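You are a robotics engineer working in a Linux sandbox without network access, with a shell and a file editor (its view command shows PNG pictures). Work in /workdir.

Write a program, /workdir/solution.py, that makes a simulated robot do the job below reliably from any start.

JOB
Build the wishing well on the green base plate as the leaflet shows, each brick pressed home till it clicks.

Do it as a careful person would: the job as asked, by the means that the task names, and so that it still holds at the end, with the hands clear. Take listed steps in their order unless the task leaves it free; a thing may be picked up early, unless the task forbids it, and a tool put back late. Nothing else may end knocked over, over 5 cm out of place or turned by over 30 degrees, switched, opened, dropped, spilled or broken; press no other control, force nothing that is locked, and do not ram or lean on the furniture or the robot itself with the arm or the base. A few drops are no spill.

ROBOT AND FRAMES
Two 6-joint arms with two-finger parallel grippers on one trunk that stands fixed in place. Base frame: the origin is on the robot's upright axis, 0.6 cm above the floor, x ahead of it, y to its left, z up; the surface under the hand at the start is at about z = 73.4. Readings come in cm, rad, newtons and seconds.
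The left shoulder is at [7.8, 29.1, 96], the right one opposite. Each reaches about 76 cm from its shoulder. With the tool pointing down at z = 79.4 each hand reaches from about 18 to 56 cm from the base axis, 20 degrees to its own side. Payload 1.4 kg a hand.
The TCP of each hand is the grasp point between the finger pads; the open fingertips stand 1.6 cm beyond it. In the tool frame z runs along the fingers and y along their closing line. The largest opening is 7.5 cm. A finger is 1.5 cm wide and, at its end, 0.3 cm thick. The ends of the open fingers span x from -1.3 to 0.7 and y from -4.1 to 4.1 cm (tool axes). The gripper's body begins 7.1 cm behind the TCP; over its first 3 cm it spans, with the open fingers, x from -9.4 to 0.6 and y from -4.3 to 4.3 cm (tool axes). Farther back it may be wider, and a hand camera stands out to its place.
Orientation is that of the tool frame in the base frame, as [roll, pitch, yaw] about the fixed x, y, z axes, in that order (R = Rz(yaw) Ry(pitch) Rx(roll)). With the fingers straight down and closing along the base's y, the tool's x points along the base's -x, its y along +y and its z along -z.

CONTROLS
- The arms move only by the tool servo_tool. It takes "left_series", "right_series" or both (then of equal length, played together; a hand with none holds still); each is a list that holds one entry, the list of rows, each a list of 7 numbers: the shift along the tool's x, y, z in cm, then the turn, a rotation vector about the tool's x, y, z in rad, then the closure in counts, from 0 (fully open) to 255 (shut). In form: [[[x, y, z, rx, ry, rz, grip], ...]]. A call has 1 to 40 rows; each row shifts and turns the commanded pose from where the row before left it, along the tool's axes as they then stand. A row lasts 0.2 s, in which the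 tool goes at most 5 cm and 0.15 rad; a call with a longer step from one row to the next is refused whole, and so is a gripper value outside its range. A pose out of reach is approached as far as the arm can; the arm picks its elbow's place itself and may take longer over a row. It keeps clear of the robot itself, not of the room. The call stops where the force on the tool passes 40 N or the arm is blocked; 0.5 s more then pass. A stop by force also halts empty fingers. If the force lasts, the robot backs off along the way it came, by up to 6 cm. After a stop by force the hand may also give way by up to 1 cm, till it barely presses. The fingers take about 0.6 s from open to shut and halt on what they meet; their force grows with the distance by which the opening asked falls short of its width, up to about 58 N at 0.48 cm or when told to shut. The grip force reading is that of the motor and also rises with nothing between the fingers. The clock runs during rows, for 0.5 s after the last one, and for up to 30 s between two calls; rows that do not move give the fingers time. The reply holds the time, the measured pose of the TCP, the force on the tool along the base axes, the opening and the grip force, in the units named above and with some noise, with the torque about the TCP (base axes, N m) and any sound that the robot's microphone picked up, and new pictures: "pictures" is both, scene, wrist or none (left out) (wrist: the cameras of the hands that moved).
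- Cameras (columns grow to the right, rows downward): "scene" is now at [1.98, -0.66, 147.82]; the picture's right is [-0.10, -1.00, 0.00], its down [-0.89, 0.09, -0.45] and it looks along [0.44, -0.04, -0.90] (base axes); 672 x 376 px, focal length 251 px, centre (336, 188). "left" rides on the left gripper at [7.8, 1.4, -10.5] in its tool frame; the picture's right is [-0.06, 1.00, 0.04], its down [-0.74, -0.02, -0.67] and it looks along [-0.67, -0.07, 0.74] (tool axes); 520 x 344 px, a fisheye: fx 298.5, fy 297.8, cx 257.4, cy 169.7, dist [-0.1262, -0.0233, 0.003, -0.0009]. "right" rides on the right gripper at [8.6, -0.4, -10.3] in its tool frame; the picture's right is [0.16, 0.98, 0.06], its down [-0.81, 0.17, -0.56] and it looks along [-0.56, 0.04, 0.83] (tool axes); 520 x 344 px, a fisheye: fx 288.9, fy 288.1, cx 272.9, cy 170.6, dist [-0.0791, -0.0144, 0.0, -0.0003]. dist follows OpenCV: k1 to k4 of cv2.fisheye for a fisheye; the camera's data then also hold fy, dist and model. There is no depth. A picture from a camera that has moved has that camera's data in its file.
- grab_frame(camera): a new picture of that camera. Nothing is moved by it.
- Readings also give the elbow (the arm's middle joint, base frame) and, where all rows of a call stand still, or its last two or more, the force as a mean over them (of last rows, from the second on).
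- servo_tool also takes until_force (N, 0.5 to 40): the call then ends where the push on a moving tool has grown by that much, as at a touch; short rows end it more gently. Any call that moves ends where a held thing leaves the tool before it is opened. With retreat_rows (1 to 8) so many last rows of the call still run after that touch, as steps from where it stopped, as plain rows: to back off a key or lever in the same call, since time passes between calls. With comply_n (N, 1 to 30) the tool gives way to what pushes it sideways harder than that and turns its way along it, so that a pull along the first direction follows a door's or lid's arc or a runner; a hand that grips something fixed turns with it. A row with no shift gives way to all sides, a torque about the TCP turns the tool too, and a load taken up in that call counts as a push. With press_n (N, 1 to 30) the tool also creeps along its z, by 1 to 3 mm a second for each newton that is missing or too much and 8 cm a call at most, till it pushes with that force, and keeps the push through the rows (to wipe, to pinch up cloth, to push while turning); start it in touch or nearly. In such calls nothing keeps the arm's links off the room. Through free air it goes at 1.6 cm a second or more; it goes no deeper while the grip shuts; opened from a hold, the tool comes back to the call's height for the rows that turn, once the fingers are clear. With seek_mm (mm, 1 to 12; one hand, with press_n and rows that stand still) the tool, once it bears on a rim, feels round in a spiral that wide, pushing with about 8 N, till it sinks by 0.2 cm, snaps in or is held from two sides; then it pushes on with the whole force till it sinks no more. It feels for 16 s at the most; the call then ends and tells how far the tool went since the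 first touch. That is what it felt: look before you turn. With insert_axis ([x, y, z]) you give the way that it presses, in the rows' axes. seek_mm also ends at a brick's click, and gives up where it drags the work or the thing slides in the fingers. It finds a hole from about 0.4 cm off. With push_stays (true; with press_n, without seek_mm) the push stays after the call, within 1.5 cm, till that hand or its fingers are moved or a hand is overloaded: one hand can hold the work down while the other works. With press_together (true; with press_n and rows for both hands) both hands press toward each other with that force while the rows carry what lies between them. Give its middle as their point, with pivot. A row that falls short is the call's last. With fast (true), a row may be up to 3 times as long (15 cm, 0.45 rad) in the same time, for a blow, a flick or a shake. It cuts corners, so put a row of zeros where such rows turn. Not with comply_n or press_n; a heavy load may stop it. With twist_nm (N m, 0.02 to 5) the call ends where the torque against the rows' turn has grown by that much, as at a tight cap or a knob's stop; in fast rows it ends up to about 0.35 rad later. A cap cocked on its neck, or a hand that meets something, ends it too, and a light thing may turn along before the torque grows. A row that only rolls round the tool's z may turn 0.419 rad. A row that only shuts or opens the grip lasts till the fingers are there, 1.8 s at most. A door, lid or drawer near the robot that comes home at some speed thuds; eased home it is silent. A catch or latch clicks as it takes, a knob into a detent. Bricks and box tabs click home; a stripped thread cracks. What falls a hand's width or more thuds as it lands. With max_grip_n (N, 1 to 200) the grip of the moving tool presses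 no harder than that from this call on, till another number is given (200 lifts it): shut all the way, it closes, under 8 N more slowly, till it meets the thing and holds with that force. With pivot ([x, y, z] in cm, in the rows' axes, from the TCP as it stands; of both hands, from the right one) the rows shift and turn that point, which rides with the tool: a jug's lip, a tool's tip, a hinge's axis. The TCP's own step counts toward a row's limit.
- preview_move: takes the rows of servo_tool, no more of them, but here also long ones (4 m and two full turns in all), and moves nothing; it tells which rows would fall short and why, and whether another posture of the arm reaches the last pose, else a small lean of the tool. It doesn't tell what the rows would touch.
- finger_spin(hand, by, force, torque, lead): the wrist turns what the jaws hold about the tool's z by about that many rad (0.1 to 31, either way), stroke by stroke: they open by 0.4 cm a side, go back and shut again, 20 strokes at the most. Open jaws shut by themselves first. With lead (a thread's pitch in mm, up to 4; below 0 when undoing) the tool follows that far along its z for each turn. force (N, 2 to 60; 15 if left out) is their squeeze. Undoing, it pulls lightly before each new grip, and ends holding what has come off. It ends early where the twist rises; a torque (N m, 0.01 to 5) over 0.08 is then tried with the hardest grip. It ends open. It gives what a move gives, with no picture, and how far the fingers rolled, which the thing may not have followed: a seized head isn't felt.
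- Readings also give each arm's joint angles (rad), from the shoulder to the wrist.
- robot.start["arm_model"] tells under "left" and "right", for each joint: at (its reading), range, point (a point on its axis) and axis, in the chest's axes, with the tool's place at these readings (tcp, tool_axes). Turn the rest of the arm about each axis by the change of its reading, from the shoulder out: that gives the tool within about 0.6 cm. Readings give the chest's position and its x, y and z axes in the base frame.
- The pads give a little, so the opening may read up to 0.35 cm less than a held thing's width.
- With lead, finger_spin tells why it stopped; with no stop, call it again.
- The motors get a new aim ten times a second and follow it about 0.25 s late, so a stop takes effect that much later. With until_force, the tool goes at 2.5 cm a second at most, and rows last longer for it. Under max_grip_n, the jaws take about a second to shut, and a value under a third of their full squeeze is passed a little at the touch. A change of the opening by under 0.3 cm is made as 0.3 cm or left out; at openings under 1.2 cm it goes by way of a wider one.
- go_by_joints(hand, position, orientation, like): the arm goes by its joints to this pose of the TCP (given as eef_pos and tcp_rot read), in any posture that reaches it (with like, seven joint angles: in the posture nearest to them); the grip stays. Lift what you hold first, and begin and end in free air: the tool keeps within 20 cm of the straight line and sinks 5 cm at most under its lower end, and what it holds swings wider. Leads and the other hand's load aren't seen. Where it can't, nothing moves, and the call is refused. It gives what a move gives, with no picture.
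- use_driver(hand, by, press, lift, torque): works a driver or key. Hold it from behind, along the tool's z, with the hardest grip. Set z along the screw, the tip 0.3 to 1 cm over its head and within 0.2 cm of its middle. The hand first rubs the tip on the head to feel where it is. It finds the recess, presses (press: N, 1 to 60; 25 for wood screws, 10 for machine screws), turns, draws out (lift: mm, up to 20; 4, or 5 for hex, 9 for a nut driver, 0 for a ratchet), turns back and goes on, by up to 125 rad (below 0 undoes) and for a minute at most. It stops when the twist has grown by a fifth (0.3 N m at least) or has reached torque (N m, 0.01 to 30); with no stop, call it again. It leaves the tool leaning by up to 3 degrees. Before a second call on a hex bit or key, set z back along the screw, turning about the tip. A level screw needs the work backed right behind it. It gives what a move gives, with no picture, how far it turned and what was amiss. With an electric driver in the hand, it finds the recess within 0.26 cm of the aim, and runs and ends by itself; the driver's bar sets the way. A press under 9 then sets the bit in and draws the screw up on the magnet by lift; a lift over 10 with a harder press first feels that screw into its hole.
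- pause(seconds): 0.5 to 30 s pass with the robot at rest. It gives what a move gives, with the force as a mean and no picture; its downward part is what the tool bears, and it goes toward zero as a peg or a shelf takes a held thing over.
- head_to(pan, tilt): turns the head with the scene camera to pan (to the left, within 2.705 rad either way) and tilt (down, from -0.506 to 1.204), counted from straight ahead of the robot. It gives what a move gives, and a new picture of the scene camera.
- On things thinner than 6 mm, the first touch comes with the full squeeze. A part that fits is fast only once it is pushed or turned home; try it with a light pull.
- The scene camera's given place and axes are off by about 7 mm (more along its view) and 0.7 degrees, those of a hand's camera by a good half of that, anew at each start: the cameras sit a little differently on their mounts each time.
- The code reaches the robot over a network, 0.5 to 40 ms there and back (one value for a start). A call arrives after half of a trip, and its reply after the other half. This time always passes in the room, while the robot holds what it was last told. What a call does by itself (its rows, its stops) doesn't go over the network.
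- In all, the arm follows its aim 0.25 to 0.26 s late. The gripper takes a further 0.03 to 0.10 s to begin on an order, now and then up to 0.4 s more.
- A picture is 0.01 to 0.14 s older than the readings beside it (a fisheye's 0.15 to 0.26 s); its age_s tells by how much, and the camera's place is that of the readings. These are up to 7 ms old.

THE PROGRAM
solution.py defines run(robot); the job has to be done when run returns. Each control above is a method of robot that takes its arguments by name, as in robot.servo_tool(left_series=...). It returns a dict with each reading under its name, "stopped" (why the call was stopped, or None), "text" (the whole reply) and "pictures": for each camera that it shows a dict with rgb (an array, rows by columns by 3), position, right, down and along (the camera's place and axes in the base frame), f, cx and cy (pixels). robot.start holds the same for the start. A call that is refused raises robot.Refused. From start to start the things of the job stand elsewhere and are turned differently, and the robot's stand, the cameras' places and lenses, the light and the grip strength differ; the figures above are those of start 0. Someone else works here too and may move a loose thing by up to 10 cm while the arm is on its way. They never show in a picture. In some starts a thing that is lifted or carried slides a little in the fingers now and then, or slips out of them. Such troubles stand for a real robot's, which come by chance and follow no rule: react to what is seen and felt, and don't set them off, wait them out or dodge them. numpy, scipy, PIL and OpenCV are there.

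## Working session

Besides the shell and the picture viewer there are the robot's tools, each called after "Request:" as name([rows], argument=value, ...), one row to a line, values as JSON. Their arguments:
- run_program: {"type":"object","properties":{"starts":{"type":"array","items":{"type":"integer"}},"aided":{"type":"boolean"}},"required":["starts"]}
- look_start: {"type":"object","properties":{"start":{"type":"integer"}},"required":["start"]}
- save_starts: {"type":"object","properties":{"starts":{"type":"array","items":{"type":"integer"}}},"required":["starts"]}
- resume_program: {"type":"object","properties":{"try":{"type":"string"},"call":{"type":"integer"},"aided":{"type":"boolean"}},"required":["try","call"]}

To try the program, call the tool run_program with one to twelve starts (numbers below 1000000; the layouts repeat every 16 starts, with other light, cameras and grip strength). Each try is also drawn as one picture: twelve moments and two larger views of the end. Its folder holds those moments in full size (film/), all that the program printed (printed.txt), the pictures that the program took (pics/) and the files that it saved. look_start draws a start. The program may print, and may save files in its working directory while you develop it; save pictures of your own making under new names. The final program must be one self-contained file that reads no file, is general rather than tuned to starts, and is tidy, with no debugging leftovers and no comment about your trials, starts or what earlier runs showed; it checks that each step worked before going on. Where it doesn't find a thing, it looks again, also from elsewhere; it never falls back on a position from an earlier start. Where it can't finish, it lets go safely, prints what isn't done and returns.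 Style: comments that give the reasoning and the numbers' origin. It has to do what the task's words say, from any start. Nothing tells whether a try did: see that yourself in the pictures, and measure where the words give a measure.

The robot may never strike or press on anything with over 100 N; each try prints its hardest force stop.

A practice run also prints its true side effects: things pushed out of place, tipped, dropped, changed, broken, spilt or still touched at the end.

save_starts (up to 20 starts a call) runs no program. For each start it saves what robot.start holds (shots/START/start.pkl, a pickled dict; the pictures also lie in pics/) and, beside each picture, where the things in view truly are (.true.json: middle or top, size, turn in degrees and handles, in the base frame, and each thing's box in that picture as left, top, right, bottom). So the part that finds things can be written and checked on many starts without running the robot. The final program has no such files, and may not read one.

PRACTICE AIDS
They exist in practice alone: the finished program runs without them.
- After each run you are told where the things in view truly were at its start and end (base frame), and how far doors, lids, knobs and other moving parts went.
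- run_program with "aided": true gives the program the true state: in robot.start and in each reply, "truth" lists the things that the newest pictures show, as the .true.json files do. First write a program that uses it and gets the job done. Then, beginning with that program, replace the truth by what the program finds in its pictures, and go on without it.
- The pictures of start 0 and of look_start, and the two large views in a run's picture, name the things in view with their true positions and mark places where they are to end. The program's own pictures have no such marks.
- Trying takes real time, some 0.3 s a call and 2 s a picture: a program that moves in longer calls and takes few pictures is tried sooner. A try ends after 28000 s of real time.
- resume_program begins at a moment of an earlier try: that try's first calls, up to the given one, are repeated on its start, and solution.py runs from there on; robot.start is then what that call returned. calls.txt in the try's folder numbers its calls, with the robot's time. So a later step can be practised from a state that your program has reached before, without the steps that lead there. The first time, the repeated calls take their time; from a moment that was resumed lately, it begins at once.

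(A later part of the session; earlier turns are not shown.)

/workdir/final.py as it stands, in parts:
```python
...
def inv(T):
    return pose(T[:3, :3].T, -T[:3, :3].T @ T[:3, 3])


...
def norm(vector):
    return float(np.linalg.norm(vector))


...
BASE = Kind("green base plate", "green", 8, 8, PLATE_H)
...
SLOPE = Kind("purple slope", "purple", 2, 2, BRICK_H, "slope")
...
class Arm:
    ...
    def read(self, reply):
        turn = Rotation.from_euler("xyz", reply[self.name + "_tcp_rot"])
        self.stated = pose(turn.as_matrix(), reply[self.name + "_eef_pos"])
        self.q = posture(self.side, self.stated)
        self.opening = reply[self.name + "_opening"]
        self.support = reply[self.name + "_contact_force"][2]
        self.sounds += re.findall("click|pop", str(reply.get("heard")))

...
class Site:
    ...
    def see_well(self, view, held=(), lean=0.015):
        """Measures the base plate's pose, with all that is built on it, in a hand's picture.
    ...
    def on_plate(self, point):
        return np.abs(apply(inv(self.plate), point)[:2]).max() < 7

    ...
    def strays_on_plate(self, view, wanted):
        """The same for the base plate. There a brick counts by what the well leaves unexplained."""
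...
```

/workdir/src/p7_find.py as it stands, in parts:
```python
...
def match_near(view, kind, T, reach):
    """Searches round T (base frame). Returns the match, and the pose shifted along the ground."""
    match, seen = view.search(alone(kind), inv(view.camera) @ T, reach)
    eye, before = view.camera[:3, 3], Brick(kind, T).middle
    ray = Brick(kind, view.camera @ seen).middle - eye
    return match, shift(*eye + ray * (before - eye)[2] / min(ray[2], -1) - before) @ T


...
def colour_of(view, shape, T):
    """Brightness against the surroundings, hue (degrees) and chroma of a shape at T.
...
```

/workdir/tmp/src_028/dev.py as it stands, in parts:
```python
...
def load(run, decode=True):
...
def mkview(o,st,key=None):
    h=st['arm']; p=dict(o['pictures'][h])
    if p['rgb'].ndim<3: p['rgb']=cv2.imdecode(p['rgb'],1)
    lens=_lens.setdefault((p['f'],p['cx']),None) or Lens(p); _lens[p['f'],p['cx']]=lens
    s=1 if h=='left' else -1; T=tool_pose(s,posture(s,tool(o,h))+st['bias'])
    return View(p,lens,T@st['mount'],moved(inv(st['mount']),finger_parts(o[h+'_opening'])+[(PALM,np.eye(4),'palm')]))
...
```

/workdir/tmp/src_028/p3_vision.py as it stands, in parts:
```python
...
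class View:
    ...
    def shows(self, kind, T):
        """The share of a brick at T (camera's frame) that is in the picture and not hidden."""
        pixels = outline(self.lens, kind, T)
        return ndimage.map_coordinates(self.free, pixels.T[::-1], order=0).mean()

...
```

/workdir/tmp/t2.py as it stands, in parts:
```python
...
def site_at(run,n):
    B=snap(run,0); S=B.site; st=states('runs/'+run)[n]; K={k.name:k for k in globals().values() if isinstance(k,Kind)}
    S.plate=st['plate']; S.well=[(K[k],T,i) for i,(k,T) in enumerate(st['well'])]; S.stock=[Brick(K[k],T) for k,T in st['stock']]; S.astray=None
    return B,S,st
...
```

```bash
cd /workdir && cat show.sh; cat src/dev.py; cat tmp/t2.py | head -40; tail -60 runs/029_start137/exp.txt | cut -c1-220
```

```text
#!/bin/bash
# show.sh run from to
grep -v "mount\|^ \[\|heard" /workdir/runs/$1/exp.txt | awk -v a=$2 -v b=$3 '$1>=a && $1<=b' | sed 's/ hand \[.*\] m/ m/; s/  */ /g; s/\[ /[/' | cut -c1-${4:-130}
import pickle, numpy as np, cv2, glob, sys
np.set_printoptions(precision=2,suppress=True,linewidth=200)
def load(run, decode=True):
    if isinstance(run,int) or str(run).isdigit(): run=glob.glob(f'/workdir/runs/{int(run):03d}_*')[0]
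    f=open(run+'/log.pkl','rb'); L=[]
    while True:
        try: e=pickle.load(f)
        except Exception: break
        if decode:
            for p in e[3].get('pictures',{}).values(): p['rgb']=cv2.imdecode(p['rgb'],1)
        L.append(e)
    return L
def extra(o):
    return [l for l in o['text'].split('\n') if not l.startswith(('left_','right_','chest','head','time_s','left joints','right joints','stops so'))]
def mont(ims,cols,sc=1,out='/workdir/tmp/m.png'):
    h=max(i.shape[0] for i in ims);w=max(i.shape[1] for i in ims);rows=(len(ims)+cols-1)//cols
    W=np.zeros((h*rows,w*cols,3),np.uint8)
    for k,i in enumerate(ims): W[h*(k//cols):h*(k//cols)+i.shape[0],w*(k%cols):w*(k%cols)+i.shape[1]]=i
    if sc!=1: W=cv2.resize(W,None,fx=sc,fy=sc,interpolation=cv2.INTER_CUBIC if sc>1 else cv2.INTER_AREA)
    cv2.imwrite(out,W[...,::-1])
import time
def use(*names):
    for n in names: exec(compile(open(glob.glob(f'/workdir/src/{n}_*.py')[0]).read(),glob.glob(f'/workdir/src/{n}_*.py')[0],'exec'),globals())
def tool(o,h): return pose(Rotation.from_euler('xyz',o[h+'_tcp_rot']).as_matrix(),o[h+'_eef_pos'])
def overlay(view,parts,crop=None,Z=3,size=None):
    """zoomed picture with thin model edges; rotated by 180 for hand cameras"""
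    import copy
    if crop is None: lo,hi=view.window(parts[:1],1,15)
    else: lo,hi=np.array(crop[:2]),np.array(crop[2:])
    if size is not None:
        c=(lo+hi)//2; size=np.array(size); lo=np.clip(c-size//2,0,np.array(view.lens.size)-size); hi=lo+size
    L=copy.copy(view.lens); L.tables={}; L.focal=L.focal*Z; L.centre=(L.centre-lo+.5)*Z-.5; L.size=tuple((hi-lo)*Z)
    r,c=np.mgrid[:L.size[1],:L.size[0]]; L.tables[1]=(np.float32(L.rays(np.stack([c,r],-1))),None)
    im=cv2.resize(view.rgb[lo[1]:hi[1],lo[0]:hi[0]],None,fx=Z,fy=Z,interpolation=cv2.INTER_CUBIC)
    if parts:
        lab=Drawing(L,1,(0,0,*L.size),parts).label
        e=np.zeros(lab.shape,bool); e[1:]|=lab[1:]!=lab[:-1]; e[:,1:]|=lab[:,1:]!=lab[:,:-1]
        im[e]=im[e]*.4+np.array([255,40,40])*.6
    return im[::-1,::-1].copy() if view.lens.size[0]<600 else im
def kind_of(name):
    for k,K in (('green',BASE),('tile',TILE),('grey two-by-six',LONG),('grey',GREY),('white',WHITE),('pink',PINK),('brown',BEAM),('sloped',SLOPE),('purple',PURPLE),('yellow',YELLOW)):
        if k in name: return K
def true_pose(t): return pose(rot_z(t['yaw']*DEG),[*t['centre'][:2],t['centre'][2]-kind_of(t['name']).top/2])
def scat(x,y,c=None,W=380,H=280,title=''):
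    x=np.asarray(x,float);y=np.asarray(y,float)
    im=np.full((H,W,3),255,np.uint8); x0,x1,y0,y1=min(x.min(),0),max(x.max(),0),min(y.min(),0),max(y.max(),0)
    X=lambda v:int(20+(v-x0)/(x1-x0+1e-9)*(W-40)); Y=lambda v:int(H-20-(v-y0)/(y1-y0+1e-9)*(H-50))
    cv2.line(im,(X(0),0),(X(0),H),(200,200,200));cv2.line(im,(0,Y(0)),(W,Y(0)),(200,200,200))
    cols=[(220,0,0),(0,150,0),(0,0,230),(200,150,0),(160,0,200),(0,170,170),(0,0,0),(128,128,128)]
    for i in range(len(x)): cv2.circle(im,(X(x[i]),Y(y[i])),2,cols[int(c[i])%8] if c is not None else (0,0,0),-1)
    cv2.putText(im,'%s x %.3g..%.3g y %.3g..%.3g'%(title,x0,x1,y0,y1),(4,14),0,.42,(0,0,0)); return im
def scenes():
    """(name, picture, truth) of scene pictures with parked arms, then of the starts"""
    import json; out=[]
    for run in sorted(glob.glob('/workdir/runs/007_*'))+['/workdir/runs/010_start%d'%s for s in(0,3,8)]:
        L=load(run,False); o=[o for n,c,k,o in L if c=='head_to'][0]; p=o['pictures']['scene']; p['rgb']=cv2.imdecode(p['rgb'],1)
        T=list(o['truth']); T+=[t for e in L for t in e[3].get('truth',[]) if 'yellow' in t['name']][:1]
        out.append((run[-7:],p,T))
    for s in range(16):
        out.append((str(s),pickle.load(open(f'/workdir/shots/{s}/start.pkl','rb'))['pictures']['scene'],json.load(open(f'/workdir/shots/{s}/pics/000_scene.true.json'))['things']))
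    return out
def log(*a): print(*a)
def fmt(d): return '[%4.1f %4.1f %4.1f|%4.1f %4.1f %4.1f]'%(*d[:3]*10,*np.degrees(d[3:]))
def useall(): use(*sorted(f.split('/')[-1].split('_')[0] for f in glob.glob('/workdir/src/p*_*.py')))
def states(run):
    f=open(run+'/state.pkl','rb'); S={}
    while True:
        try: e=pickle.load(f)
        except Exception: return S
        S[e['n']]=e
_lens={}
def mkview(o,st,key=None):
    h=st['arm']; p=dict(o['pictures'][h])
    if p['rgb'].ndim<3: p['rgb']=cv2.imdecode(p['rgb'],1)
    lens=_lens.setdefault((p['f'],p['cx']),None) or Lens(p); _lens[p['f'],p['cx']]=lens
    s=1 if h=='left' else -1; T=tool_pose(s,posture(s,tool(o,h))+st['bias'])
    return View(p,lens,T@st['mount'],moved(inv(st['mount']),finger_parts(o[h+'_opening'])+[(PALM,np.eye(4),'palm')]))
def mktray(st):
    t=Tray.__new__(Tray); t.frame,t.half=st['tray']; return t

def snap(run,n=0):
    import io
    K={k.name:k for k in globals().values() if isinstance(k,Kind)}
    class U(pickle.Unpickler):
        def persistent_load(s,p):
            if p[0]=='lens':
                l=Lens.__new__(Lens); l.__dict__=pickle.loads(p[1]); return l
            return K[p[1]] if p[0]=='kind' else None if p[0]=='robot' else globals()[p[1]]
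    f=open('/workdir/runs/'+run+'/snaps.pkl','rb')
    while True:
        k,b=pickle.load(f)
        if k>=n: return U(io.BytesIO(b)).load()
_VERB=1
exec(open('src/dev.py').read()); useall()
def site_at(run,n):
    B=snap(run,0); S=B.site; st=states('runs/'+run)[n]; K={k.name:k for k in globals().values() if isinstance(k,Kind)}
    S.plate=st['plate']; S.well=[(K[k],T,i) for i,(k,T) in enumerate(st['well'])]; S.stock=[Brick(K[k],T) for k,T in st['stock']]; S.astray=None
    return B,S,st
if __name__=='__main__':
  ims=[]
  for spec in sys.argv[1:]:
    run,ns,kind=spec.split(':'); L={e[0]:e for e in load('runs/'+run,False)}
    for n in map(int,ns.split(',')):
        B,S,st=site_at(run,n); v=mkview(L[n][3],st); S.astray=globals()[kind]; t=time.time()
        found=[b for b in S.scan(v) if b.kind is S.astray]
        print(n,'%.1fs'%(time.time()-t),[(b.middle.round(1),'m%.2f'%b.match,round(tilt_of(b.pose)/DEG),round(b.score)) for b in found],[t['centre'] for t in L[n][3].get('truth',[]) if kind_of(t['name']) is S.astray])
        ims.append(overlay(v,[(b.kind,inv(v.camera)@b.pose,i) for i,b in enumerate(found)],(60,0,460,260),Z=2))
  mont(ims,2,0.75)
702   down 0.46 F -0.7 False
703   refine [ 1.0  2.1 -0.1| 0.4  0.7 -0.1] 0.71
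706   shut [ 0.3  0.0  0.7| 0.0  0.3 -0.0] 3.06
708   load [-0.4 -0.1  0.6| 0.3  0.8 -0.1] m0.65
710    miss [ 6.7  3.9 39.8| 0.6  0.4  0.6] hand [-0.4  0.1  0.5|-0.6 -0.1 -0.5] m0.62
712    miss [ 3.0  0.2 30.7|-0.1  0.1  0.3] hand [ 0.0  0.0  0.0|-0.2  0.0 -0.1] m0.54
721    miss [ 2.6  0.9  3.6|-0.2 -1.1 -0.1] hand [ 0.3  0.1 -0.4|-0.3 -0.8 -0.1] m0.35
721     rests [1.9 0.9 4.2]
723    slide 0 0.8 [-4.3 -0.9 -0.9]
725    miss [ 1.3  0.7  2.9|-0.1 -0.6  0.8] hand [ 0.2  0.0 -0.2|-0.2 -0.4 -0.1] m0.35
725     rests [0.1 0.6 3.9]
728    press 23 [] [-3.8 -1.5 -6.9]
734    check [ 0.2 -0.0  0.9|-1.9 -1.5  0.2] rawz -0.3 m0.57 []
740       !  heard: click
740    press 13 ['click'] [-0.  -1.7 -1.8]
744    check [ 0.2 -0.2  0.9|-0.8 -1.7 -0.1] rawz -0.3 m0.58 ['click']
744 STEP 9 purple slope t=1136 cost 1.1 [39.9  21.8  76.24]
748   hover [('purple slope', 0.68, 1, array([-0.7, -0.4, -0.8])), ('purple slope', 0.75, 1, array([ 6.3,  2.5, -0.9])), ('yellow round brick', 0.6, 0, array([ 0.1, -9.1, -0.9]))]
748   grasp left 25 0 cost 1.2 seat
750   refine [-0.3  0.0  0.1| 0.3 -0.7 -0.7] 0.70
755   down 0.28 F 1.5 False
756   refine [ 0.1  0.6  0.6|-0.0 -0.4  0.1] 0.58
759   shut [-0.1 -0.0 -0.6| 0.0  0.0 -0.0] 3.06
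761   load [-0.7  0.1  0.2|-0.1 -0.5 -0.0] m0.63
763    miss [-2.7  0.1 23.5|-0.7 -0.8 -0.3] hand [ 0.1  0.0 -0.2|-0.3  0.7 -0.2] m0.59
765    miss [-1.1  2.9  5.8| 0.1 -0.9  0.1] hand [ 0.4  0.1 -0.6|-0.1  0.6 -0.0] m0.66
768    miss [-0.9  2.3  4.6| 0.1 -0.2 -0.6] hand [-0.0  0.0 -0.0| 0.2  0.5  0.2] m0.64
768     rests [-1.5  2.3  4.2]
771    slide 0 1.2 [ 2.5 -3.5 -0.1]
773    miss [-1.1  1.4  4.1|-0.3 -0.0 -0.2] hand [-0.5 -0.1  0.6|-0.1 -0.1 -0.1] m0.62
773     rests [-1.   1.4  4.2]
777    slide 0 1.7 [ 3.3 -3.9 -0.7]
779    miss [ 0.7 -0.3  3.5|-0.1 -0.8  0.0] hand [-0.3 -0.0  0.2| 0.2  0.5 -0.0] m0.64
779     rests [-0.1 -0.3  3. ]
782    press 23 [] [-4.4  2.6 -6. ]
788    check [-3.0 -3.2  0.4|-0.8  0.6 -0.1] rawz 0.4 m0.28 []
788   REGRASP
798 TROUBLE the purple slope has slipped from the fingers
804  sweep [ 40. -10.  75.] 2 []
806  sweep [ 40. -11.  75.] 3 [(array([ 40., -13.,  85.]), 0.51, 0)]
806 STEP 9 purple slope t=1272 cost 0.9 [ 39.88 -12.96  85.29]
808   hover []
808 TROUBLE the purple slope is not where it was
811  sweep [ 40. -13.  75.] 3 [(array([ 40., -13.,  86.]), 0.52, 1)]
811 STEP 9 purple slope t=1331 cost 0.7 [ 39.77 -12.94  85.54]
813   hover []
813 TROUBLE the purple slope is not where it was
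816  sweep [ 40. -13.  75.] 3 [(array([ 40., -13.,  85.]), 0.64, 1)]
816 STEP 9 purple slope t=1389 cost 0.8 [ 39.87 -12.85  85.36]
818   hover []
818 TROUBLE the purple slope is not where it was
821  sweep [ 40. -13.  75.] 3 [(array([ 40., -13.,  85.]), 0.58, 0)]
821 STEP 9 purple slope t=1449 cost 0.8 [ 39.85 -12.91  85.37]
823   hover []
823 TROUBLE the purple slope is not where it was
826  sweep [ 40. -13.  75.] 3 [(array([ 40., -13.,  86.]), 0.51, 1)]
826 STEP 9 purple slope t=1504 cost 0.7 [ 39.79 -12.94  85.55]
828   hover []
828 TROUBLE the purple slope is not where it was
831 END sim 1564 s cpu 495 s real 3199 s
```

```bash
cd /workdir && cat src/rec.py; cat tmp/raw.py; cat tmp/ov.py; cat src/p5_survey.py
```

```text
# ---- development recorder (not part of the final program) ----
import pickle as _pk, time as _tm, traceback as _tb
np.set_printoptions(precision=2,suppress=True,linewidth=200)
_LOG=open('exp.txt','w'); _R=None
def log(*a): print('%3d'%(_R.n if _R else 0),*a,file=_LOG,flush=True)
def fmt(d): return '[%4.1f %4.1f %4.1f|%4.1f %4.1f %4.1f]'%(*d[:3]*10,*np.degrees(d[3:]))
class _Rec:
    def __init__(s, robot):
        s._r=robot; s.start=robot.start; s.Refused=robot.Refused; s.n=0; s.last=robot.start
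        s.f=open('log.pkl','wb'); s.put('start',{},robot.start)
    def put(s,name,k,o):
        o=dict(o); o['pictures']={c:{**p,'rgb':cv2.imencode('.png',np.asarray(p['rgb']))[1]} for c,p in (o.get('pictures') or {}).items()}
        _pk.dump((s.n,name,k,o),s.f); s.f.flush()
    def __getattr__(s,name):
        fn=getattr(s._r,name)
        def call(**k):
            o=fn(**k); s.n+=1; s.put(name,k,o); s.last=o
            x=[l for l in o['text'].split('\n') if l and not l.startswith(('left_','right_','chest','head','time_s','left joints','right joints','stops so'))]
            if x or o['stopped']: log('      !',o['stopped'] or '',' | '.join(x)[:300])
            return o
        return call
_ST=open('state.pkl','wb')
_look=Arm.look
def _look2(self):
    v=_look(self); S=globals().get('_S')
    if S: _pk.dump(dict(n=_R.n,arm=self.name,bias=self.bias,mount=self.mount,plate=S.plate,tray=S.tray and (S.tray.frame,S.tray.half),well=[(k.name,T) for k,T,_ in S.well],stock=[(b.kind.name,b.pose) for b in S.stock],load=self.load and (self.load.kind.name,self.load.pose)),_ST); _ST.flush()
    return v
Arm.look=_look2
_init=Site.__init__
def _init2(self,robot): globals()['_S']=self; _init(self,robot)
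Site.__init__=_init2
import io as _io, base64 as _b64
_KINDS={k.name:k for k in globals().values() if isinstance(k,Kind)}
class _P(_pk.Pickler):
    def persistent_id(s,o):
        if isinstance(o,Kind): return ('kind',o.name)
        if isinstance(o,_Rec): return ('robot',0)
        if isinstance(o,type) and globals().get(o.__name__) is o and o.__module__==__name__: return ('type',o.__name__)
        if isinstance(o,Lens): return ('lens',_pk.dumps({**o.__dict__,'tables':{}}))
class _U(_pk.Unpickler):
    def persistent_load(s,p):
        if p[0]=='lens':
            l=Lens.__new__(Lens); l.__dict__=_pk.loads(p[1]); return l
        return _KINDS[p[1]] if p[0]=='kind' else _R if p[0]=='robot' else globals()[p[1]]
_SN=open('snaps.pkl','wb')
_adv=Builder.advance
def _adv2(self):
    b=_io.BytesIO(); _P(b).dump(self); _pk.dump((_R.n,b.getvalue()),_SN); _SN.flush()
    if _R.n>_LIMIT: raise SystemExit
    return _adv(self)
Builder.advance=_adv2
_VERB=0; _RESUME=None; _LIMIT=1400; _DONE=set()
_run=run
def run(robot):
    global _R,_S
    _R=_Rec(robot); t=_tm.time()
    with suppress(SystemExit):
      if _RESUME:
        _R.n=_RESUME[0]; B=_U(_io.BytesIO(_b64.b64decode(_RESUME[1]))).load(); _S=B.site
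        Site.get_bearings=Builder.take_stock=lambda self: None
        B.build()
      else: _run(_R)
    log('END sim %.0f s cpu %.0f s real %.0f s'%(_R.last['time_s'],_tm.process_time(),_tm.time()-t))
exec(open('src/dev.py').read())
ims=[]
for spec in sys.argv[1:]:
    run,ns=spec.split(':'); run=glob.glob('runs/'+run)[0]
    L={e[0]:e for e in load(run,False)}
    for n in map(int,ns.split(',')):
        p=list(L[n][3]['pictures'].values())[0]; im=cv2.imdecode(p['rgb'],1)[::-1,::-1].copy(); cv2.putText(im,str(n),(5,20),0,.6,(255,0,0),2); ims.append(im)
mont(ims,min(3,len(ims)))
import sys
exec(open('src/dev.py').read()); useall()
K={k.name:k for k in globals().values() if isinstance(k,Kind)}
ims=[]; cacheL={}
for spec in sys.argv[1:]:
    run,ns=spec.split(':'); run=glob.glob('runs/'+run)[0]
    L={e[0]:e for e in load(run,False)}; S=states(run); keys=sorted(S)
    for n in map(int,ns.split(',')):
        st=S[n]; nx=S[keys[min(keys.index(n)+1,len(keys)-1)]]
        v=mkview(L[n][3],st); C=inv(v.camera)
        parts=list(v.hand[:4])+[(K[k],C@nx['plate']@T,i) for i,(k,T) in enumerate(st['well'])]+[(K[k],C@T,100+i) for i,(k,T) in enumerate(st['stock']) if (C@T)[2,3]>5]
        if st['load'] and nx['load']: parts.append((K[nx['load'][0]],inv(st['mount'])@nx['load'][1],'l'))
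        c=v.lens.project(apply(inv(st['mount']),[0.5,0,1.8])).astype(int); lo=np.clip(c-[100,90],0,[320,164])
        ims.append(overlay(v,parts,(*lo,*(lo+[200,180])),Z=2))
mont(ims,min(3,len(ims)))
# --------------------------------------------------------------------------------------
# The lie of the table: the base plate and the tray
# --------------------------------------------------------------------------------------

CELL = 0.25  # of the table's map, in cm; about one pixel of the scene camera
AHEAD, ACROSS = np.mgrid[-34:30:CELL, -60:60:CELL]  # the map's cells
TRAY_SIZE = (26, 75)  # roughly, as measured in pictures
TRAY_FLOOR, TRAY_RIM = 0.5, 0.8  # the floor over the table, and the rim over the floor


def green_mask(view):
    red, green, blue = cv2.split(np.float32(cv2.GaussianBlur(view.rgb, (0, 0), 0.8)))
    mask = np.uint8((green - red > 10 + 0.1 * green) & (green > blue))
    return ndimage.binary_fill_holes(cv2.morphologyEx(mask, cv2.MORPH_CLOSE, np.ones((5, 5))))


def table_map(view, frame, image):
    """An image of the view as from straight above, on the cells round the frame."""
    cells = np.stack([AHEAD, ACROSS, np.full_like(AHEAD, 0.5)], -1)
    pixels = view.lens.project(apply(inv(view.camera) @ frame, cells))
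    return cv2.remap(image, np.float32(pixels), None, cv2.INTER_LINEAR)


def green_square(view, frame):
    """How well (0 to 1) the base plate's border, which is never built on, stands out, and the
    pose, level with the frame, at which it does so best."""
    # What is hidden or outside the picture counts as nothing: it may or may not be green.
    green = table_map(view, frame, np.float32((green_mask(view) - 0.3) * view.free))
    cells = np.mgrid[-48:49, -48:49] * CELL
    found = []
    for angle in np.arange(-45, 45, 5) * DEG:
        away = np.abs(np.tensordot(rot_z(-angle)[:2, :2], cells, 1)).max(0) - BASE.half[0]
        inside, round_it = np.abs(away + PITCH / 2) < PITCH / 2, np.abs(away - 1) < 1
        match = cv2.filter2D(green, -1, inside / inside.sum() - round_it / round_it.sum())
        peak = np.unravel_index(match.argmax(), match.shape)
        found.append((match[peak], frame @ pose(rot_z(angle), (AHEAD[peak], ACROSS[peak], 0))))
    return best(found)


def creases(image, axis):
    """Sharp lines across an axis of the map; soft shadows give none."""
    order = (2, 0, 0) if axis == 0 else (0, 2, 0)
    return np.linalg.norm(ndimage.gaussian_filter(np.float32(image), (1.3, 1.3, 0), order), axis=2)


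def line_pair(profile, places, apart):
    """The two peaks of a profile, one to each side of the base plate, about that far apart."""
    rise = (profile - ndimage.percentile_filter(profile, 30, 41)).clip(0)
    rise = np.sqrt(ndimage.gaussian_filter1d(rise, 1.5))
    fits = np.abs((places - places[:, None]) / apart - 1) < 0.08
    pairs = np.outer(rise * (places < -5), rise * (places > 5)) * fits
    return places[list(np.unravel_index(pairs.argmax(), pairs.shape))]


class Tray:
    """The shallow tray round the base plate. The leaflet's stand rises just behind it."""

    def __init__(self, view, plate):
        middle, ahead = np.abs(ACROSS[0]) < 28, AHEAD[:, 0]

        def profile(angle):
            image = table_map(view, pose(rot_z(angle), plate[:3, 3]), view.rgb)
            return np.percentile(creases(image[:, middle], 0), 35, axis=1)

        angle, behind = 0.0, np.abs(ahead - 14) < 8
        for step, count in ((1.5, 14), (0.3, 3)):  # the far rim is sharpest at the right angle
            angle = max(angle + np.arange(-count, count + 1) * step * DEG,
                        key=lambda angle: (profile(angle)[behind] ** 2).sum())
        frame, lines = pose(rot_z(angle), plate[:3, 3]), profile(angle)
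        near, far = line_pair(lines, ahead, TRAY_SIZE[0])
        inside = table_map(view, frame, view.rgb)[(ahead > near + 1) & (ahead < far - 1)]
        right, left = line_pair(np.percentile(creases(inside, 1), 25, axis=0), ACROSS[0],
                                TRAY_SIZE[1])
        self.frame = frame @ shift((near + far) / 2, (right + left) / 2, 0)
        self.half = np.array([far - near, left - right]) / 2
        # The strip of table in front of the tray ends at the next sharp line.
        before = (ahead < near - 3) & (ahead > near - 13)
        self.strip = near - ahead[before & (lines > 0.5 * lines[before].max())].max()

    def inset(self, point):
        """How far a point lies within the rim."""
        return (self.half - np.abs(apply(inv(self.frame), point)[:2])).min()

    def from_edge(self, points):
        """How far points lie behind the table's near edge."""
        return apply(inv(self.frame), points)[..., 0].min() + self.half[0] + self.strip

    def ground(self, point):
        """The height of what lies under a point: the tray's floor or the table."""
        return self.frame[2, 3] - TRAY_FLOOR * (self.inset(point) < 0)
```

```bash
cd /workdir && export OMP_NUM_THREADS=1 OPENBLAS_NUM_THREADS=1 && python tmp/raw.py 029_start137:779,788,806,808,816,818
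```

```text
(no output)
```

View /workdir/tmp/m.png

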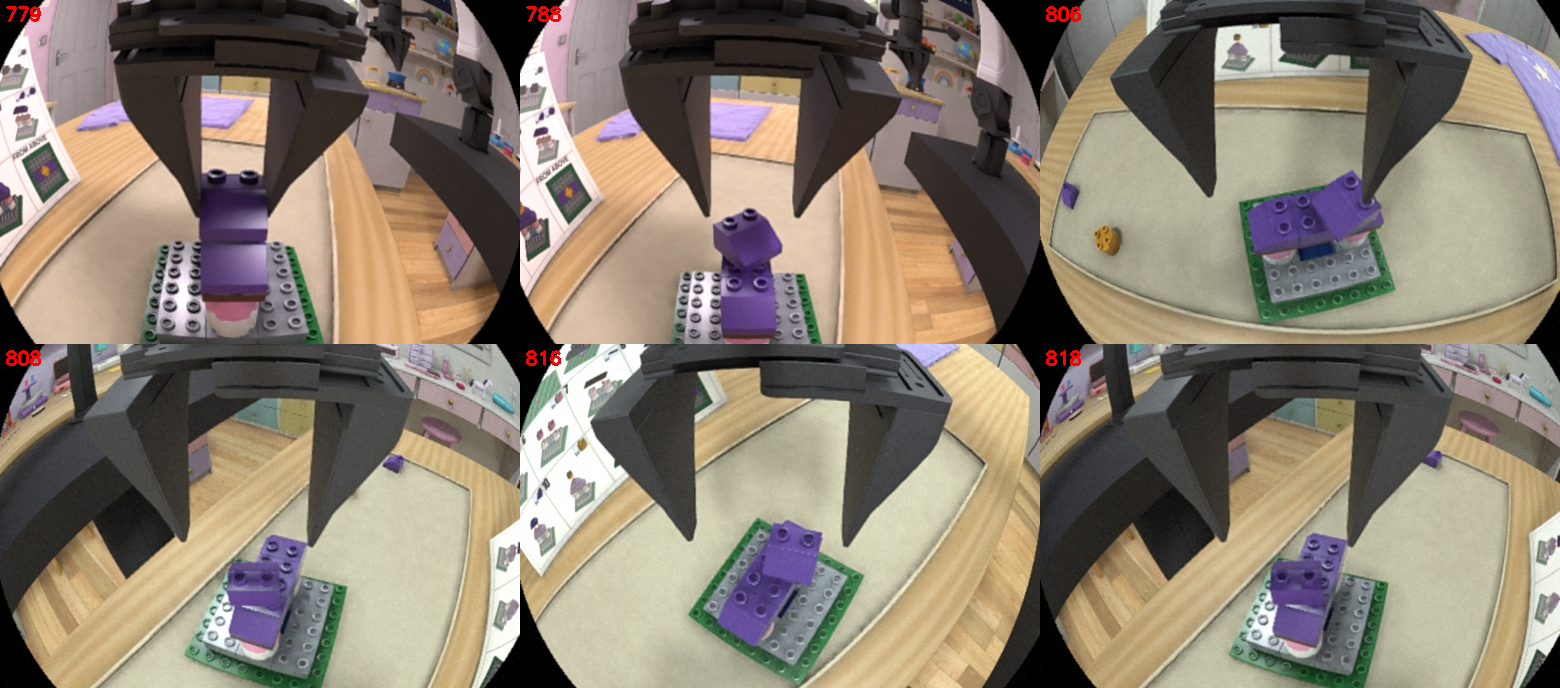

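```bash
cd /workdir && export OMP_NUM_THREADS=1 OPENBLAS_NUM_THREADS=1 && cat > tmp/c1.py <<'E'
exec(open('tmp/t2.py').read().split("if __name__")[0])
run='029_start137'; L={e[0]:e for e in load('runs/'+run,False)}
import types
src=open('src/p7_find.py').read()
for n in (808,818,828):
    B,S,st=site_at(run,n); v=mkview(L[n][3],st); S.astray=SLOPE
    b=[b for b in S.stock if S.on_plate(b.middle)][0]
    print(n,'brick',b.middle,'shows base',v.shows(BASE,inv(v.camera)@S.plate),'shows brick',v.shows(SLOPE,inv(v.camera)@b.pose))
    plate,sure=S.see_well(v); print(' sure',sure,(plate-S.plate)[:3,3])
    m,T=match_near(v,SLOPE,b.pose,2); print(' near',m,(T-b.pose)[:3,3], colour_of(v,SLOPE,inv(v.camera)@T))
    r=list(S.strays_on_plate(v,lambda p:norm(p-b.middle)<9)); print(len(r))
E
python tmp/c1.py; cat src/p3_vision.py
```

```text
808 brick [ 39.88 -12.96  85.29] shows base 0.9375 shows brick 1.0
 sure 0.8891115340185753 [0.21 0.18 0.13]
 near 0.4269756078720093 [0.26 0.33 0.  ] (np.float32(-0.98787785), np.float32(-62.829975), np.float32(0.48566967))
0
818 brick [ 39.87 -12.85  85.36] shows base 0.9375 shows brick 1.0
 sure 0.8889911242893764 [0.17 0.14 0.12]
 near 0.4341433048248291 [0.35 0.18 0.  ] (np.float32(-1.0606809), np.float32(-63.360737), np.float32(0.4997508))
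0
828 brick [ 39.79 -12.94  85.55] shows base 0.9375 shows brick 1.0
 sure 0.8546296223799388 [0.26 0.01 0.12]
 near 0.4582042992115021 [ 0.61 -0.02  0.  ] (np.float32(-1.188858), np.float32(-63.28074), np.float32(0.5024002))
0
# --------------------------------------------------------------------------------------
# Seeing: known shapes are drawn into the picture and moved till they explain it
# --------------------------------------------------------------------------------------

FACES = 12  # face numbers of one solid
PATCH, RIM = 18, 3  # the side of a patch and the margin for its blur, in pixels
BLUR = 1.1  # the lens's blur with our own smoothing, in pixels
GRAIN = 1.5  # what is left of the picture's noise, in grey levels
OPPONENT = np.float32([[0.58, 0.58, 0.58], [0.71, -0.71, 0], [0.41, 0.41, -0.82]])
_gap = np.arange(PATCH)[:, None] + RIM - np.arange(PATCH + 2 * RIM)
SMOOTH = np.float32(np.exp(-_gap ** 2 / (2 * BLUR ** 2)))
SMOOTH /= SMOOTH.sum(1, keepdims=True)
SMOOTH_BETWEEN = (SMOOTH[:, 1:] + SMOOTH[:, :-1]) / 2  # for values between two pixels


class Lens:
    """Turns points in a camera's frame into pixels, and pixels into rays."""

    def __init__(self, picture):
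        self.focal = np.array([picture["f"], picture.get("fy", picture["f"])])
        self.centre = np.array([picture["cx"], picture["cy"]])
        self.size = picture["rgb"].shape[1::-1]
        self.angles = np.linspace(0, 1.2, 600)
        if picture.get("model") == "fisheye":
            bend = sum(k * self.angles ** (2 * i + 2) for i, k in enumerate(picture["dist"]))
            radii = self.angles * (1 + bend)
        else:
            radii = np.tan(self.angles)
        self.radii = np.maximum.accumulate(radii) + 1e-6 * self.angles
        self.tables = {}

    def project(self, points):
        points = np.asarray(points, float)
        aside = np.hypot(points[..., 0], points[..., 1]) + 1e-9
        radius = np.interp(np.arctan2(aside, points[..., 2]), self.angles, self.radii)
        return self.centre + self.focal * points[..., :2] * (radius / aside)[..., None]

    def rays(self, pixels):
        flat = (np.asarray(pixels, float) - self.centre) / self.focal
        radius = np.linalg.norm(flat, axis=-1, keepdims=True) + 1e-9
        angle = np.interp(radius, self.radii, self.angles)
        return np.concatenate([flat / radius * np.sin(angle), np.cos(angle)], -1)

    def table(self, step):
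        """For a picture shrunk by step: each pixel's ray, and pixels per sideways radian."""
        if step not in self.tables:
            rows, cols = np.mgrid[:self.size[1] // step, :self.size[0] // step]
            pixels = np.stack([cols, rows], -1) * step + (step - 1) / 2
            # Rays are staggered within their pixels, so that blurred edges fall between them.
            stagger = np.stack([(rows * 2 + cols // 5) % 5, (cols * 2 + rows // 5) % 5], -1)
            rays = self.rays(pixels + (stagger - 2) / 5 * step)
            spread = np.stack([self.rays(pixels + d) - self.rays(pixels - d)
                               for d in np.eye(2) * step / 2] + [self.rays(pixels)], -1)
            gain = np.linalg.inv(spread + 1e-7 * np.eye(3))[..., :2, :]
            self.tables[step] = np.float32(rays), np.float32(np.clip(gain, -3e3, 3e3))
        return self.tables[step]


class Drawing:
    """Solids (solid, pose in the camera's frame, name) cast into a window of the picture."""

    def __init__(self, lens, step, window, parts):
        x0, y0, x1, y1 = window
        self.rays = lens.table(step)[0][y0:y1, x0:x1]
        size = self.rays.shape[:2]
        self.depth = np.full(size, np.inf, np.float32)
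        self.label = np.zeros(size, np.int32)
        self.part = np.full(size, -1, np.int32)
        self.shade = np.full(size + (2,), np.nan, np.float32)
        names = [name for _, _, name in parts]
        for index, (solid, T, name) in enumerate(parts):
            inside = np.zeros(size, np.uint8)
            hull = cv2.convexHull(np.int32(outline(lens, solid, T) / step - (x0, y0)))
            cv2.fillConvexPoly(inside, hull, 1)
            cv2.polylines(inside, [hull], True, 1, 4)
            rows, cols = np.nonzero(inside)
            if len(rows) == 0:
                continue
            rays = np.float32(T[:3, :3].T) @ self.rays[rows, cols].T
            depth, face, shade = solid.cast(inv(T)[:3, 3], rays)
            front = depth < self.depth[rows, cols]
            where = rows[front], cols[front]
            self.depth[where], self.part[where] = depth[front], index
            self.label[where] = 1 + FACES * names.index(name) + face[front]
            self.shade[where] = shade.T[front]


def outline(lens, solid, T):
    """Pixels round a solid: its corners and, as a fisheye bends edges, points between."""
    corners = apply(T, solid.corners)
    return lens.project(((corners[:, None] + corners) / 2).reshape(-1, 3))


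def moved(T, parts):
    return [(solid, T @ local, name) for solid, local, name in parts]


def alone(kind):
    return [(kind, np.eye(4), "loose")]


def edge_field(image):
    """Edges as vectors at twice their angle, which is blind to the sign of the contrast."""
    gx = cv2.Sobel(image, cv2.CV_32F, 1, 0, scale=1 / 8).reshape(*image.shape[:2], -1)
    gy = cv2.Sobel(image, cv2.CV_32F, 0, 1, scale=1 / 8).reshape(gx.shape)
    return np.stack([(gx * gx - gy * gy).sum(-1), 2 * (gx * gy).sum(-1)], -1)


def edge_distance(mask):
    """Each pixel's distance from the edge of a mask, below zero inside."""
    mask = np.uint8(mask)
    distance = (cv2.distanceTransform(1 - mask, cv2.DIST_L2, 5)
                - cv2.distanceTransform(mask, cv2.DIST_L2, 5))
    return cv2.GaussianBlur(np.clip(distance, -200, 200), (0, 0), 1)


def camera_pose(picture):
    axes = np.array([picture[k] for k in ("right", "down", "along")], float).T
    return pose(Rotation.from_matrix(axes).as_matrix(), picture["position"])


class View:
    """One picture, with the means to find and to fit shapes in it.

    hand holds the parts of the gripper that stand in the picture, in the camera's frame.
    A search heeds only the edges that lie where focus is 1."""

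    def __init__(self, picture, lens, camera, hand=(), focus=1):
        self.lens, self.rgb = lens, np.asarray(picture["rgb"])
        self.camera, self.hand, self.focus = camera, list(hand), focus
        self.images, self.fields = {}, {}

    def narrowed(self, parts=(), focus=1):
        """This view, with these parts (in the camera's frame) left out as the hand is."""
        return View({"rgb": self.rgb}, self.lens, self.camera, self.hand + list(parts), focus)

    def cover(self, parts):
        """1 for the pixels that these parts (in the camera's frame) take up."""
        drawn = Drawing(self.lens, 2, (0, 0, *np.array(self.lens.size) // 2), parts)
        return cv2.resize(np.uint8(drawn.part >= 0), self.lens.size)

    @cached_property
    def free(self):
        """1 for the pixels that show the room, 0 for the hand and a fisheye's black corners."""
        black = cv2.morphologyEx(np.uint8(self.rgb.max(2) < 8), cv2.MORPH_OPEN, np.ones((7, 7)))
        return np.float32(cv2.dilate(black | self.cover(self.hand), np.ones((5, 5))) == 0)

    @cached_property
    def balanced(self):
        """The picture without its colour cast. The fingers are nearly grey: next to a white
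        brick they have 7 % more red."""
        fingers = cv2.erode(self.cover(self.hand[:len(FINGERS)]), np.ones((13, 13)))
        cast = self.rgb[fingers > 0].mean(0) / (1.07, 1, 1)
        return self.rgb * np.float32(cast.mean() / cast)

    def shows(self, kind, T):
        """The share of a brick at T (camera's frame) that is in the picture and not hidden."""
        pixels = outline(self.lens, kind, T)
        return ndimage.map_coordinates(self.free, pixels.T[::-1], order=0).mean()

    def sample(self, image, points):
        """The values of an image of this view at points in the camera's frame."""
        pixels = self.lens.project(points)
        return ndimage.map_coordinates(image, pixels.T[::-1], order=1, mode="nearest")

    def image(self, step):
        if step not in self.images:
            image = np.float32(self.rgb) @ OPPONENT.T
            if step > 1:
                image = cv2.resize(image, None, fx=1 / step, fy=1 / step,
                                   interpolation=cv2.INTER_AREA)
            self.images[step] = cv2.GaussianBlur(image, (0, 0), 0.5 if step == 1 else 0.95)
        return self.images[step]

    def window(self, parts, step, margin):
        pixels = np.concatenate([outline(self.lens, solid, T) for solid, T, _ in parts]) / step
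        size = np.array(self.lens.size) // step
        return (np.clip(pixels.min(0) - margin, 0, size).astype(int),
                np.clip(pixels.max(0) + margin, 0, size).astype(int))

    def compare(self, parts, T, others, step):
        """How well the parts at pose T explain the picture, and the way to a better pose.

        Gloss and shadows leave no colour to rely on, so in each small patch every face gets
        the colour (with a gradient) that fits best. What is left over tells how the edges
        should move. Returns the gain over a blank patch, summed, and the normal equations
        for a step of T in its own axes."""
        low, high = self.window(moved(T, parts), step, 3)
        cells = (np.array(self.lens.size) // step - 2 * RIM) // PATCH
        low = np.clip((low - RIM) // PATCH, 0, cells) * PATCH
        high = np.clip(-(-(high - RIM) // PATCH), 0, cells) * PATCH + 2 * RIM
        if (high - low <= 2 * RIM).any():
            return 0.0, np.zeros((6, 6)), np.zeros(6)
        drawn = Drawing(self.lens, step, (*low, *high), moved(T, parts) + others)
        region = np.s_[low[1]:high[1], low[0]:high[0]]
        ours = (drawn.part >= 0) & (drawn.part < len(parts))
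        side = PATCH + 2 * RIM

        def tiles(array):
            windows = np.lib.stride_tricks.sliding_window_view(array, (side, side), (0, 1))
            return windows[::PATCH, ::PATCH]

        core = np.s_[..., RIM:-RIM, RIM:-RIM]
        used = tiles(ours)[core].sum((2, 3)) > 8
        count = int(used.sum())
        if count == 0:
            return 0.0, np.zeros((6, 6)), np.zeros(6)

        # Each face in a patch gives three terms: a colour and its change in two directions.
        label = tiles(drawn.label)[used]
        patch = np.arange(count)[:, None, None]
        total = int(label.max()) + 1
        area = np.bincount((patch * total + label).ravel(), minlength=count * total)
        area = area.reshape(count, total)
        rank = np.minimum(np.argsort(np.argsort(-area, 1), 1), 9)[patch, label]
        ramp = np.float32(np.mgrid[:side, :side] / side - 0.5)
        shade = tiles(drawn.shade)[used]
        shade = np.where(np.isnan(shade), ramp, shade)
        faces = int(rank.max()) + 1
        sharp = np.zeros((count, 3, faces, side, side), np.float32)
        rows, cols = np.ogrid[:side, :side]
        for term, value in enumerate((1, shade[:, 0], shade[:, 1])):
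            sharp[patch, term, rank, rows, cols] = value

        def blurred(array, down=SMOOTH, across=SMOOTH):
            half = (array.reshape(-1, array.shape[-1]) @ across.T)
            return (down @ half.reshape(-1, array.shape[-2], PATCH)).reshape(count, -1, PATCH ** 2)

        terms = blurred(sharp)
        seen = tiles(self.image(step)[region])[used][core].reshape(count, 3, -1)
        seen = seen - seen.mean(2, keepdims=True)
        ridge = np.diag(np.repeat(np.float32([0.02, 0.3, 0.3]), faces))
        colours = np.linalg.solve(terms @ terms.swapaxes(1, 2) + ridge,
                                  terms @ seen.swapaxes(1, 2)).swapaxes(1, 2)
        rest = seen - colours @ terms
        spread = (rest ** 2).mean(2) + GRAIN ** 2
        blank = ramp[core].reshape(2, -1) - ramp[core].mean()
        blank_rest = seen - seen @ blank.T @ blank / (blank[0] ** 2).sum()
        gain = np.log(((blank_rest ** 2).mean(2) + GRAIN ** 2) / spread).sum()
        gain -= 0.1 * ((area > 3).sum() - count)  # what any further face gains by chance

        # An edge moves with the nearer of its two sides.
        depth = np.where(ours, drawn.depth, np.float32(1))
        point = (drawn.rays * depth[..., None] - np.float32(T[:3, 3])) @ np.float32(T[:3, :3])
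        slide = self.lens.table(step)[1][region] * (ours / depth)[..., None, None]
        slide = (slide.reshape(-1, 3) @ np.float32(T[:3, :3])).reshape(slide.shape)
        flow = np.concatenate([slide, np.cross(point[:, :, None], slide)], -1)
        flow_x, flow_y = flow[:, :, 0].copy(), flow[:, :, 1].copy()
        np.copyto(flow_x[:, :-1], flow[:, 1:, 0],
                  where=(drawn.depth[:, 1:] < drawn.depth[:, :-1])[..., None])
        np.copyto(flow_y[:-1], flow[1:, :, 1],
                  where=(drawn.depth[1:] < drawn.depth[:-1])[..., None])
        painted = (colours @ sharp.reshape(count, 3 * faces, -1)).reshape(count, 3, 1, side, side)
        change = -blurred(np.diff(painted, axis=4) * tiles(flow_x)[used][:, None, :, :, :-1],
                          across=SMOOTH_BETWEEN)
        change -= blurred(np.diff(painted, axis=3) * tiles(flow_y)[used][:, None, :, :-1],
                          down=SMOOTH_BETWEEN)

        # Pixels and patches that stay unexplained (glints, foreign edges) count for less.
        weight = 1 / (1 + (rest ** 2 / spread[..., None]).sum(1, keepdims=True) / 12)
        both = np.concatenate([change, rest], 1)
        weighted = terms * weight
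        both -= np.linalg.solve(weighted @ terms.swapaxes(1, 2) + ridge,
                                weighted @ both.swapaxes(1, 2)).swapaxes(1, 2) @ terms
        change, rest = both[:, :18].reshape(count, 3, 6, -1), both[:, 18:, :, None]
        # Some 25 neighbouring pixels share one error, for the blur.
        weighted = change * (weight[:, None] / (25 * spread[..., None, None]))
        return (float(gain), np.float64((weighted @ change.swapaxes(2, 3)).sum((0, 1))),
                np.float64((weighted @ rest).sum((0, 1))[:, 0]))

    def fit(self, parts, T, prior, others=(), steps=(2, 1), rounds=7):
        """Refines T. prior(T) gives what else is known, as errors in standard deviations.

        Returns the pose and its gain."""
        gain = 0.0
        size = max(np.abs(apply(local, solid.corners)).max() for solid, local, _ in parts)
        for step in steps:
            for _ in range(rounds):
                gain, H, g = self.compare(parts, T, list(others), step)
                error = prior(T)
                J = np.array([(prior(T @ nudge(d * 1e-4)) - error) / 1e-4 for d in np.eye(6)])
                move = np.linalg.solve(H + J @ J.T + 1e-3 * np.eye(6), g - J @ error)
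                T = T @ nudge(move)
                if norm(move[:3]) + size * norm(move[3:]) < 0.012 * step ** 2:
                    break
        return T, gain

    def fit_outline(self, parts, T, mask, prior, others):
        """Pulls the parts' free outline onto the edge of a mask, also from far off."""
        distance = edge_distance(mask)
        for reach in (12, 4, 1.5):  # pixels; points farther from the edge hardly count
            points = self.outline_points(parts, T, others)
            if len(points) < 12:
                break

            def errors(move):
                gap = self.sample(distance, apply(T @ nudge(move), points)) / reach
                soft = np.sign(gap) * np.sqrt(np.log1p(gap ** 2) * 60 / len(points))
                return np.r_[soft, prior(T @ nudge(move))]

            # The solver scales its trial steps by the start value, so that must not be zero.
            T = T @ nudge(least_squares(lambda x: errors(x - 1), np.ones(6), diff_step=1e-3,
                                        x_scale=[1, 1, 1, 0.1, 0.1, 0.1], method="lm",
                                        max_nfev=100, xtol=1e-3).x - 1)
        return T

    def outline_share(self, parts, T, mask, others):
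        """The share of the parts' free outline that lies on the edge of a mask."""
        gaps = self.sample(edge_distance(mask), apply(T, self.outline_points(parts, T, others)))
        return (np.sum(np.abs(gaps) < 3) + 5) / (len(gaps) + 10)  # a few points tell little

    def outline_points(self, parts, T, others):
        """Points of the parts that border on the background, in the parts' own frame."""
        low, high = self.window(moved(T, parts), 2, 3)
        if (high - low < 4).any():
            return np.zeros((0, 3))
        drawn = Drawing(self.lens, 2, (*low, *high), moved(T, parts) + list(others))
        edge = ((drawn.part >= 0) & ndimage.binary_dilation(drawn.part < 0)
                & ~ndimage.binary_dilation(drawn.part >= len(parts), iterations=3))
        return apply(inv(T), drawn.rays[edge] * drawn.depth[edge, None])

    def edges(self, step):
        """The picture's edges; all from about 5 grey levels a pixel on count alike."""
        if step not in self.fields:
            field = edge_field(self.image(step) if step > 1 else
                               cv2.GaussianBlur(self.image(1), (0, 0), 0.8))
            free = cv2.resize(self.free * self.focus, field.shape[1::-1],
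                              interpolation=cv2.INTER_AREA)
            self.fields[step] = field * (free / (np.linalg.norm(field, axis=-1) + 20))[..., None]
        return self.fields[step]

    def search(self, parts, T, reach, others=()):
        """Slides the edges of the parts at T over the picture, by up to reach (cm).

        Returns the best match (1 with all edges in place) and the pose that has it."""
        distance, parts = norm(T[:3, 3]), moved(T, parts)
        step = 1 if distance > 24 and reach < 3 and len(parts) == 1 else 2
        low, high = self.window(parts, step, 3)
        if (high - low < 8).any():
            return 0.0, T
        drawn = Drawing(self.lens, step, (*low, *high), parts + list(others))
        hidden, face = drawn.part >= len(parts), (drawn.label - 1) % FACES
        if np.count_nonzero(drawn.label[~hidden]) < 30:
            return 0.0, T
        # A stud's rim looks like the top, and its bore is all dark.
        label = drawn.label - 9 * (face == 9) - (face == 11)
        masks = np.float32(label[..., None] == np.unique(label))
        lines = edge_field(cv2.GaussianBlur(masks, (0, 0), 0.9))
        lines[cv2.dilate(np.uint8(hidden), np.ones((7, 7))) > 0] = 0
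        length = np.linalg.norm(lines, axis=-1, keepdims=True) + 1e-9
        template = lines - length * lines.sum((0, 1)) / length.sum()  # blind to parallel lines
        template /= (template * lines / length).sum() + 1e-6
        r = int(reach / distance * self.lens.focal[0] / step) + 1
        field = cv2.copyMakeBorder(self.edges(step), r, r, r, r, cv2.BORDER_CONSTANT)
        match = cv2.matchTemplate(field[low[1]:high[1] + 2 * r, low[0]:high[0] + 2 * r],
                                  template, cv2.TM_CCORR)
        row, col = np.unravel_index(match.argmax(), match.shape)
        middle = (low + high) / 2 * step
        before, after = self.lens.rays([middle, middle + np.array([col - r, row - r]) * step])
        return float(match[row, col]), pose(rot(np.cross(before, after))) @ T


def near_to(T, spread, R=np.eye(3)):
    """A prior: the pose is T, give or take spread (six numbers, in the axes in which T has R)."""
    return lambda other: (offset(T, other).reshape(2, 3) @ R.T).ravel() / spread
```

```bash
cd /workdir && export OMP_NUM_THREADS=1 OPENBLAS_NUM_THREADS=1 && cat tmp/rd.py; python tmp/rd.py 029_start137:777:790; grep -h "press" runs/02[89]_*/exp.txt | awk '{print $3,$4}' | sort | uniq -c | sort -rn | head -20
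```

```text
exec(open('src/dev.py').read()); useall()
for spec in sys.argv[1:]:
    run,a,b=spec.split(':'); L={e[0]:e for e in load('runs/'+run,False)}; P0=None; print(run)
    for n in range(int(a),int(b)+1):
        _,nm,k,o=L[n]; h='left' if 'left_series' in k else 'right'; rows=np.array(k[h+'_series'][0]); T=tool(o,h)
        if P0 is None: P0=T; print('q',posture(1 if h=='left' else -1,T))
        print(n,'%.1f'%o['time_s'],len(rows),int(rows[-1,6]),'cmd',fmt(rows[:,:6].sum(0)),'at',fmt(offset(P0,T)),'F(tool)',T[:3,:3].T@o[h+'_contact_force'],o[h+'_opening'],o.get('heard') or '')
029_start137
q [-0.83  0.82  0.9   1.03 -0.22 -0.56]
777 1193.0 2 255 cmd [ 1.7  2.8 -0.6|-0.5  0.3 -0.1] at [ 0.0  0.0  0.0| 0.0  0.0  0.0] F(tool) [-2.32 -0.98 -4.25] 3.06 
778 1193.9 2 255 cmd [-3.6 -7.5  1.5| 1.1 -0.6  0.1] at [-1.1 -1.8  0.0| 0.3 -0.0  0.2] F(tool) [-1.79  0.96 -1.77] 3.06 
779 1194.7 1 255 cmd [ 0.0  0.0  0.0| 0.0  0.0  0.0] at [-1.0 -1.9  0.2| 0.4  0.1  0.2] F(tool) [ 0.08 -1.34 -0.75] 3.06 
780 1197.6 5 255 cmd [24.4 -10.8 18.1| 2.7  4.9 -0.9] at [-0.5 -2.6  1.0| 0.6  0.4  0.4] F(tool) [-4.9   2.1  -6.35] 3.06 
781 1199.4 6 255 cmd [28.6 -10.7 22.0| 2.8  5.8 -1.1] at [ 1.2 -4.4  2.6| 0.8  1.0  0.2] F(tool) [ -4.23  -1.72 -14.84] 3.06 
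782 1201.1 6 255 cmd [27.8 -11.2 22.7| 2.9  6.0 -1.4] at [ 4.5 -5.9  4.2| 1.3  1.7  0.2] F(tool) [ -8.34  -0.26 -20.27] 3.06 
783 1202.5 4 255 cmd [-58.6 19.7 -49.8|-5.7 -12.0  2.9] at [-1.2 -3.4  1.1| 0.8  0.7  0.2] F(tool) [-5.    2.05 -5.22] 3.06 
784 1203.8 3 255 cmd [-29.7 10.8 -22.0|-2.7 -5.7  1.2] at [-2.5 -3.3  0.7| 0.7  0.6  0.2] F(tool) [ 4.06 -3.09 -3.11] 3.06 
785 1204.8 2 255 cmd [-7.6  2.3 -5.1|-0.6 -1.2  0.3] at [-4.2 -3.7  0.1| 0.7  0.4  0.2] F(tool) [ 2.9  -2.43 -1.78] 3.06 
786 1206.2 1 112 cmd [ 0.0  0.0  0.0| 0.0  0.0  0.0] at [-3.8 -3.2 -0.0| 0.6  0.4  0.2] F(tool) [-0.22  0.25  0.33] 4.16 
787 1207.5 4 112 cmd [-18.3  0.3 -40.0| 0.1  0.2 -0.1] at [-20.7 -2.6 -35.4| 1.0  0.9  0.1] F(tool) [ 1.29 -0.68  0.38] 4.16 
788 1208.3 1 112 cmd [ 0.0  0.0  0.0| 0.0  0.0  0.0] at [-20.6 -2.6 -35.3| 1.0  0.9  0.1] F(tool) [1.04 0.04 1.06] 4.16 
789 1211.1 2 112 cmd [ 5.0  3.9 17.2|-0.2 -0.0 -0.1] at [-21.1 -0.0 -28.1| 0.5  0.0  0.3] F(tool) [ 1.14 -0.42 -0.57] 4.16 
790 1211.8 1 112 cmd [ 3.3  1.4  3.8| 0.0  0.5 -0.1] at [-17.2  1.2 -23.4| 0.4  0.3  0.3] F(tool) [-2.25  2.4  -0.39] 4.16 
    221 23 []
    153 36 []
    105 25 ['click']
     97 16 ['click']
     96 13 ['click']
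     29 23 ['click']
     22 13 []
      9 36 ['click']
      2 16 ['click',
      1 9 []
      1 25 ['pop',
      1 25 ['click',
      1 23 ['click',
      1 13 ['click',
```

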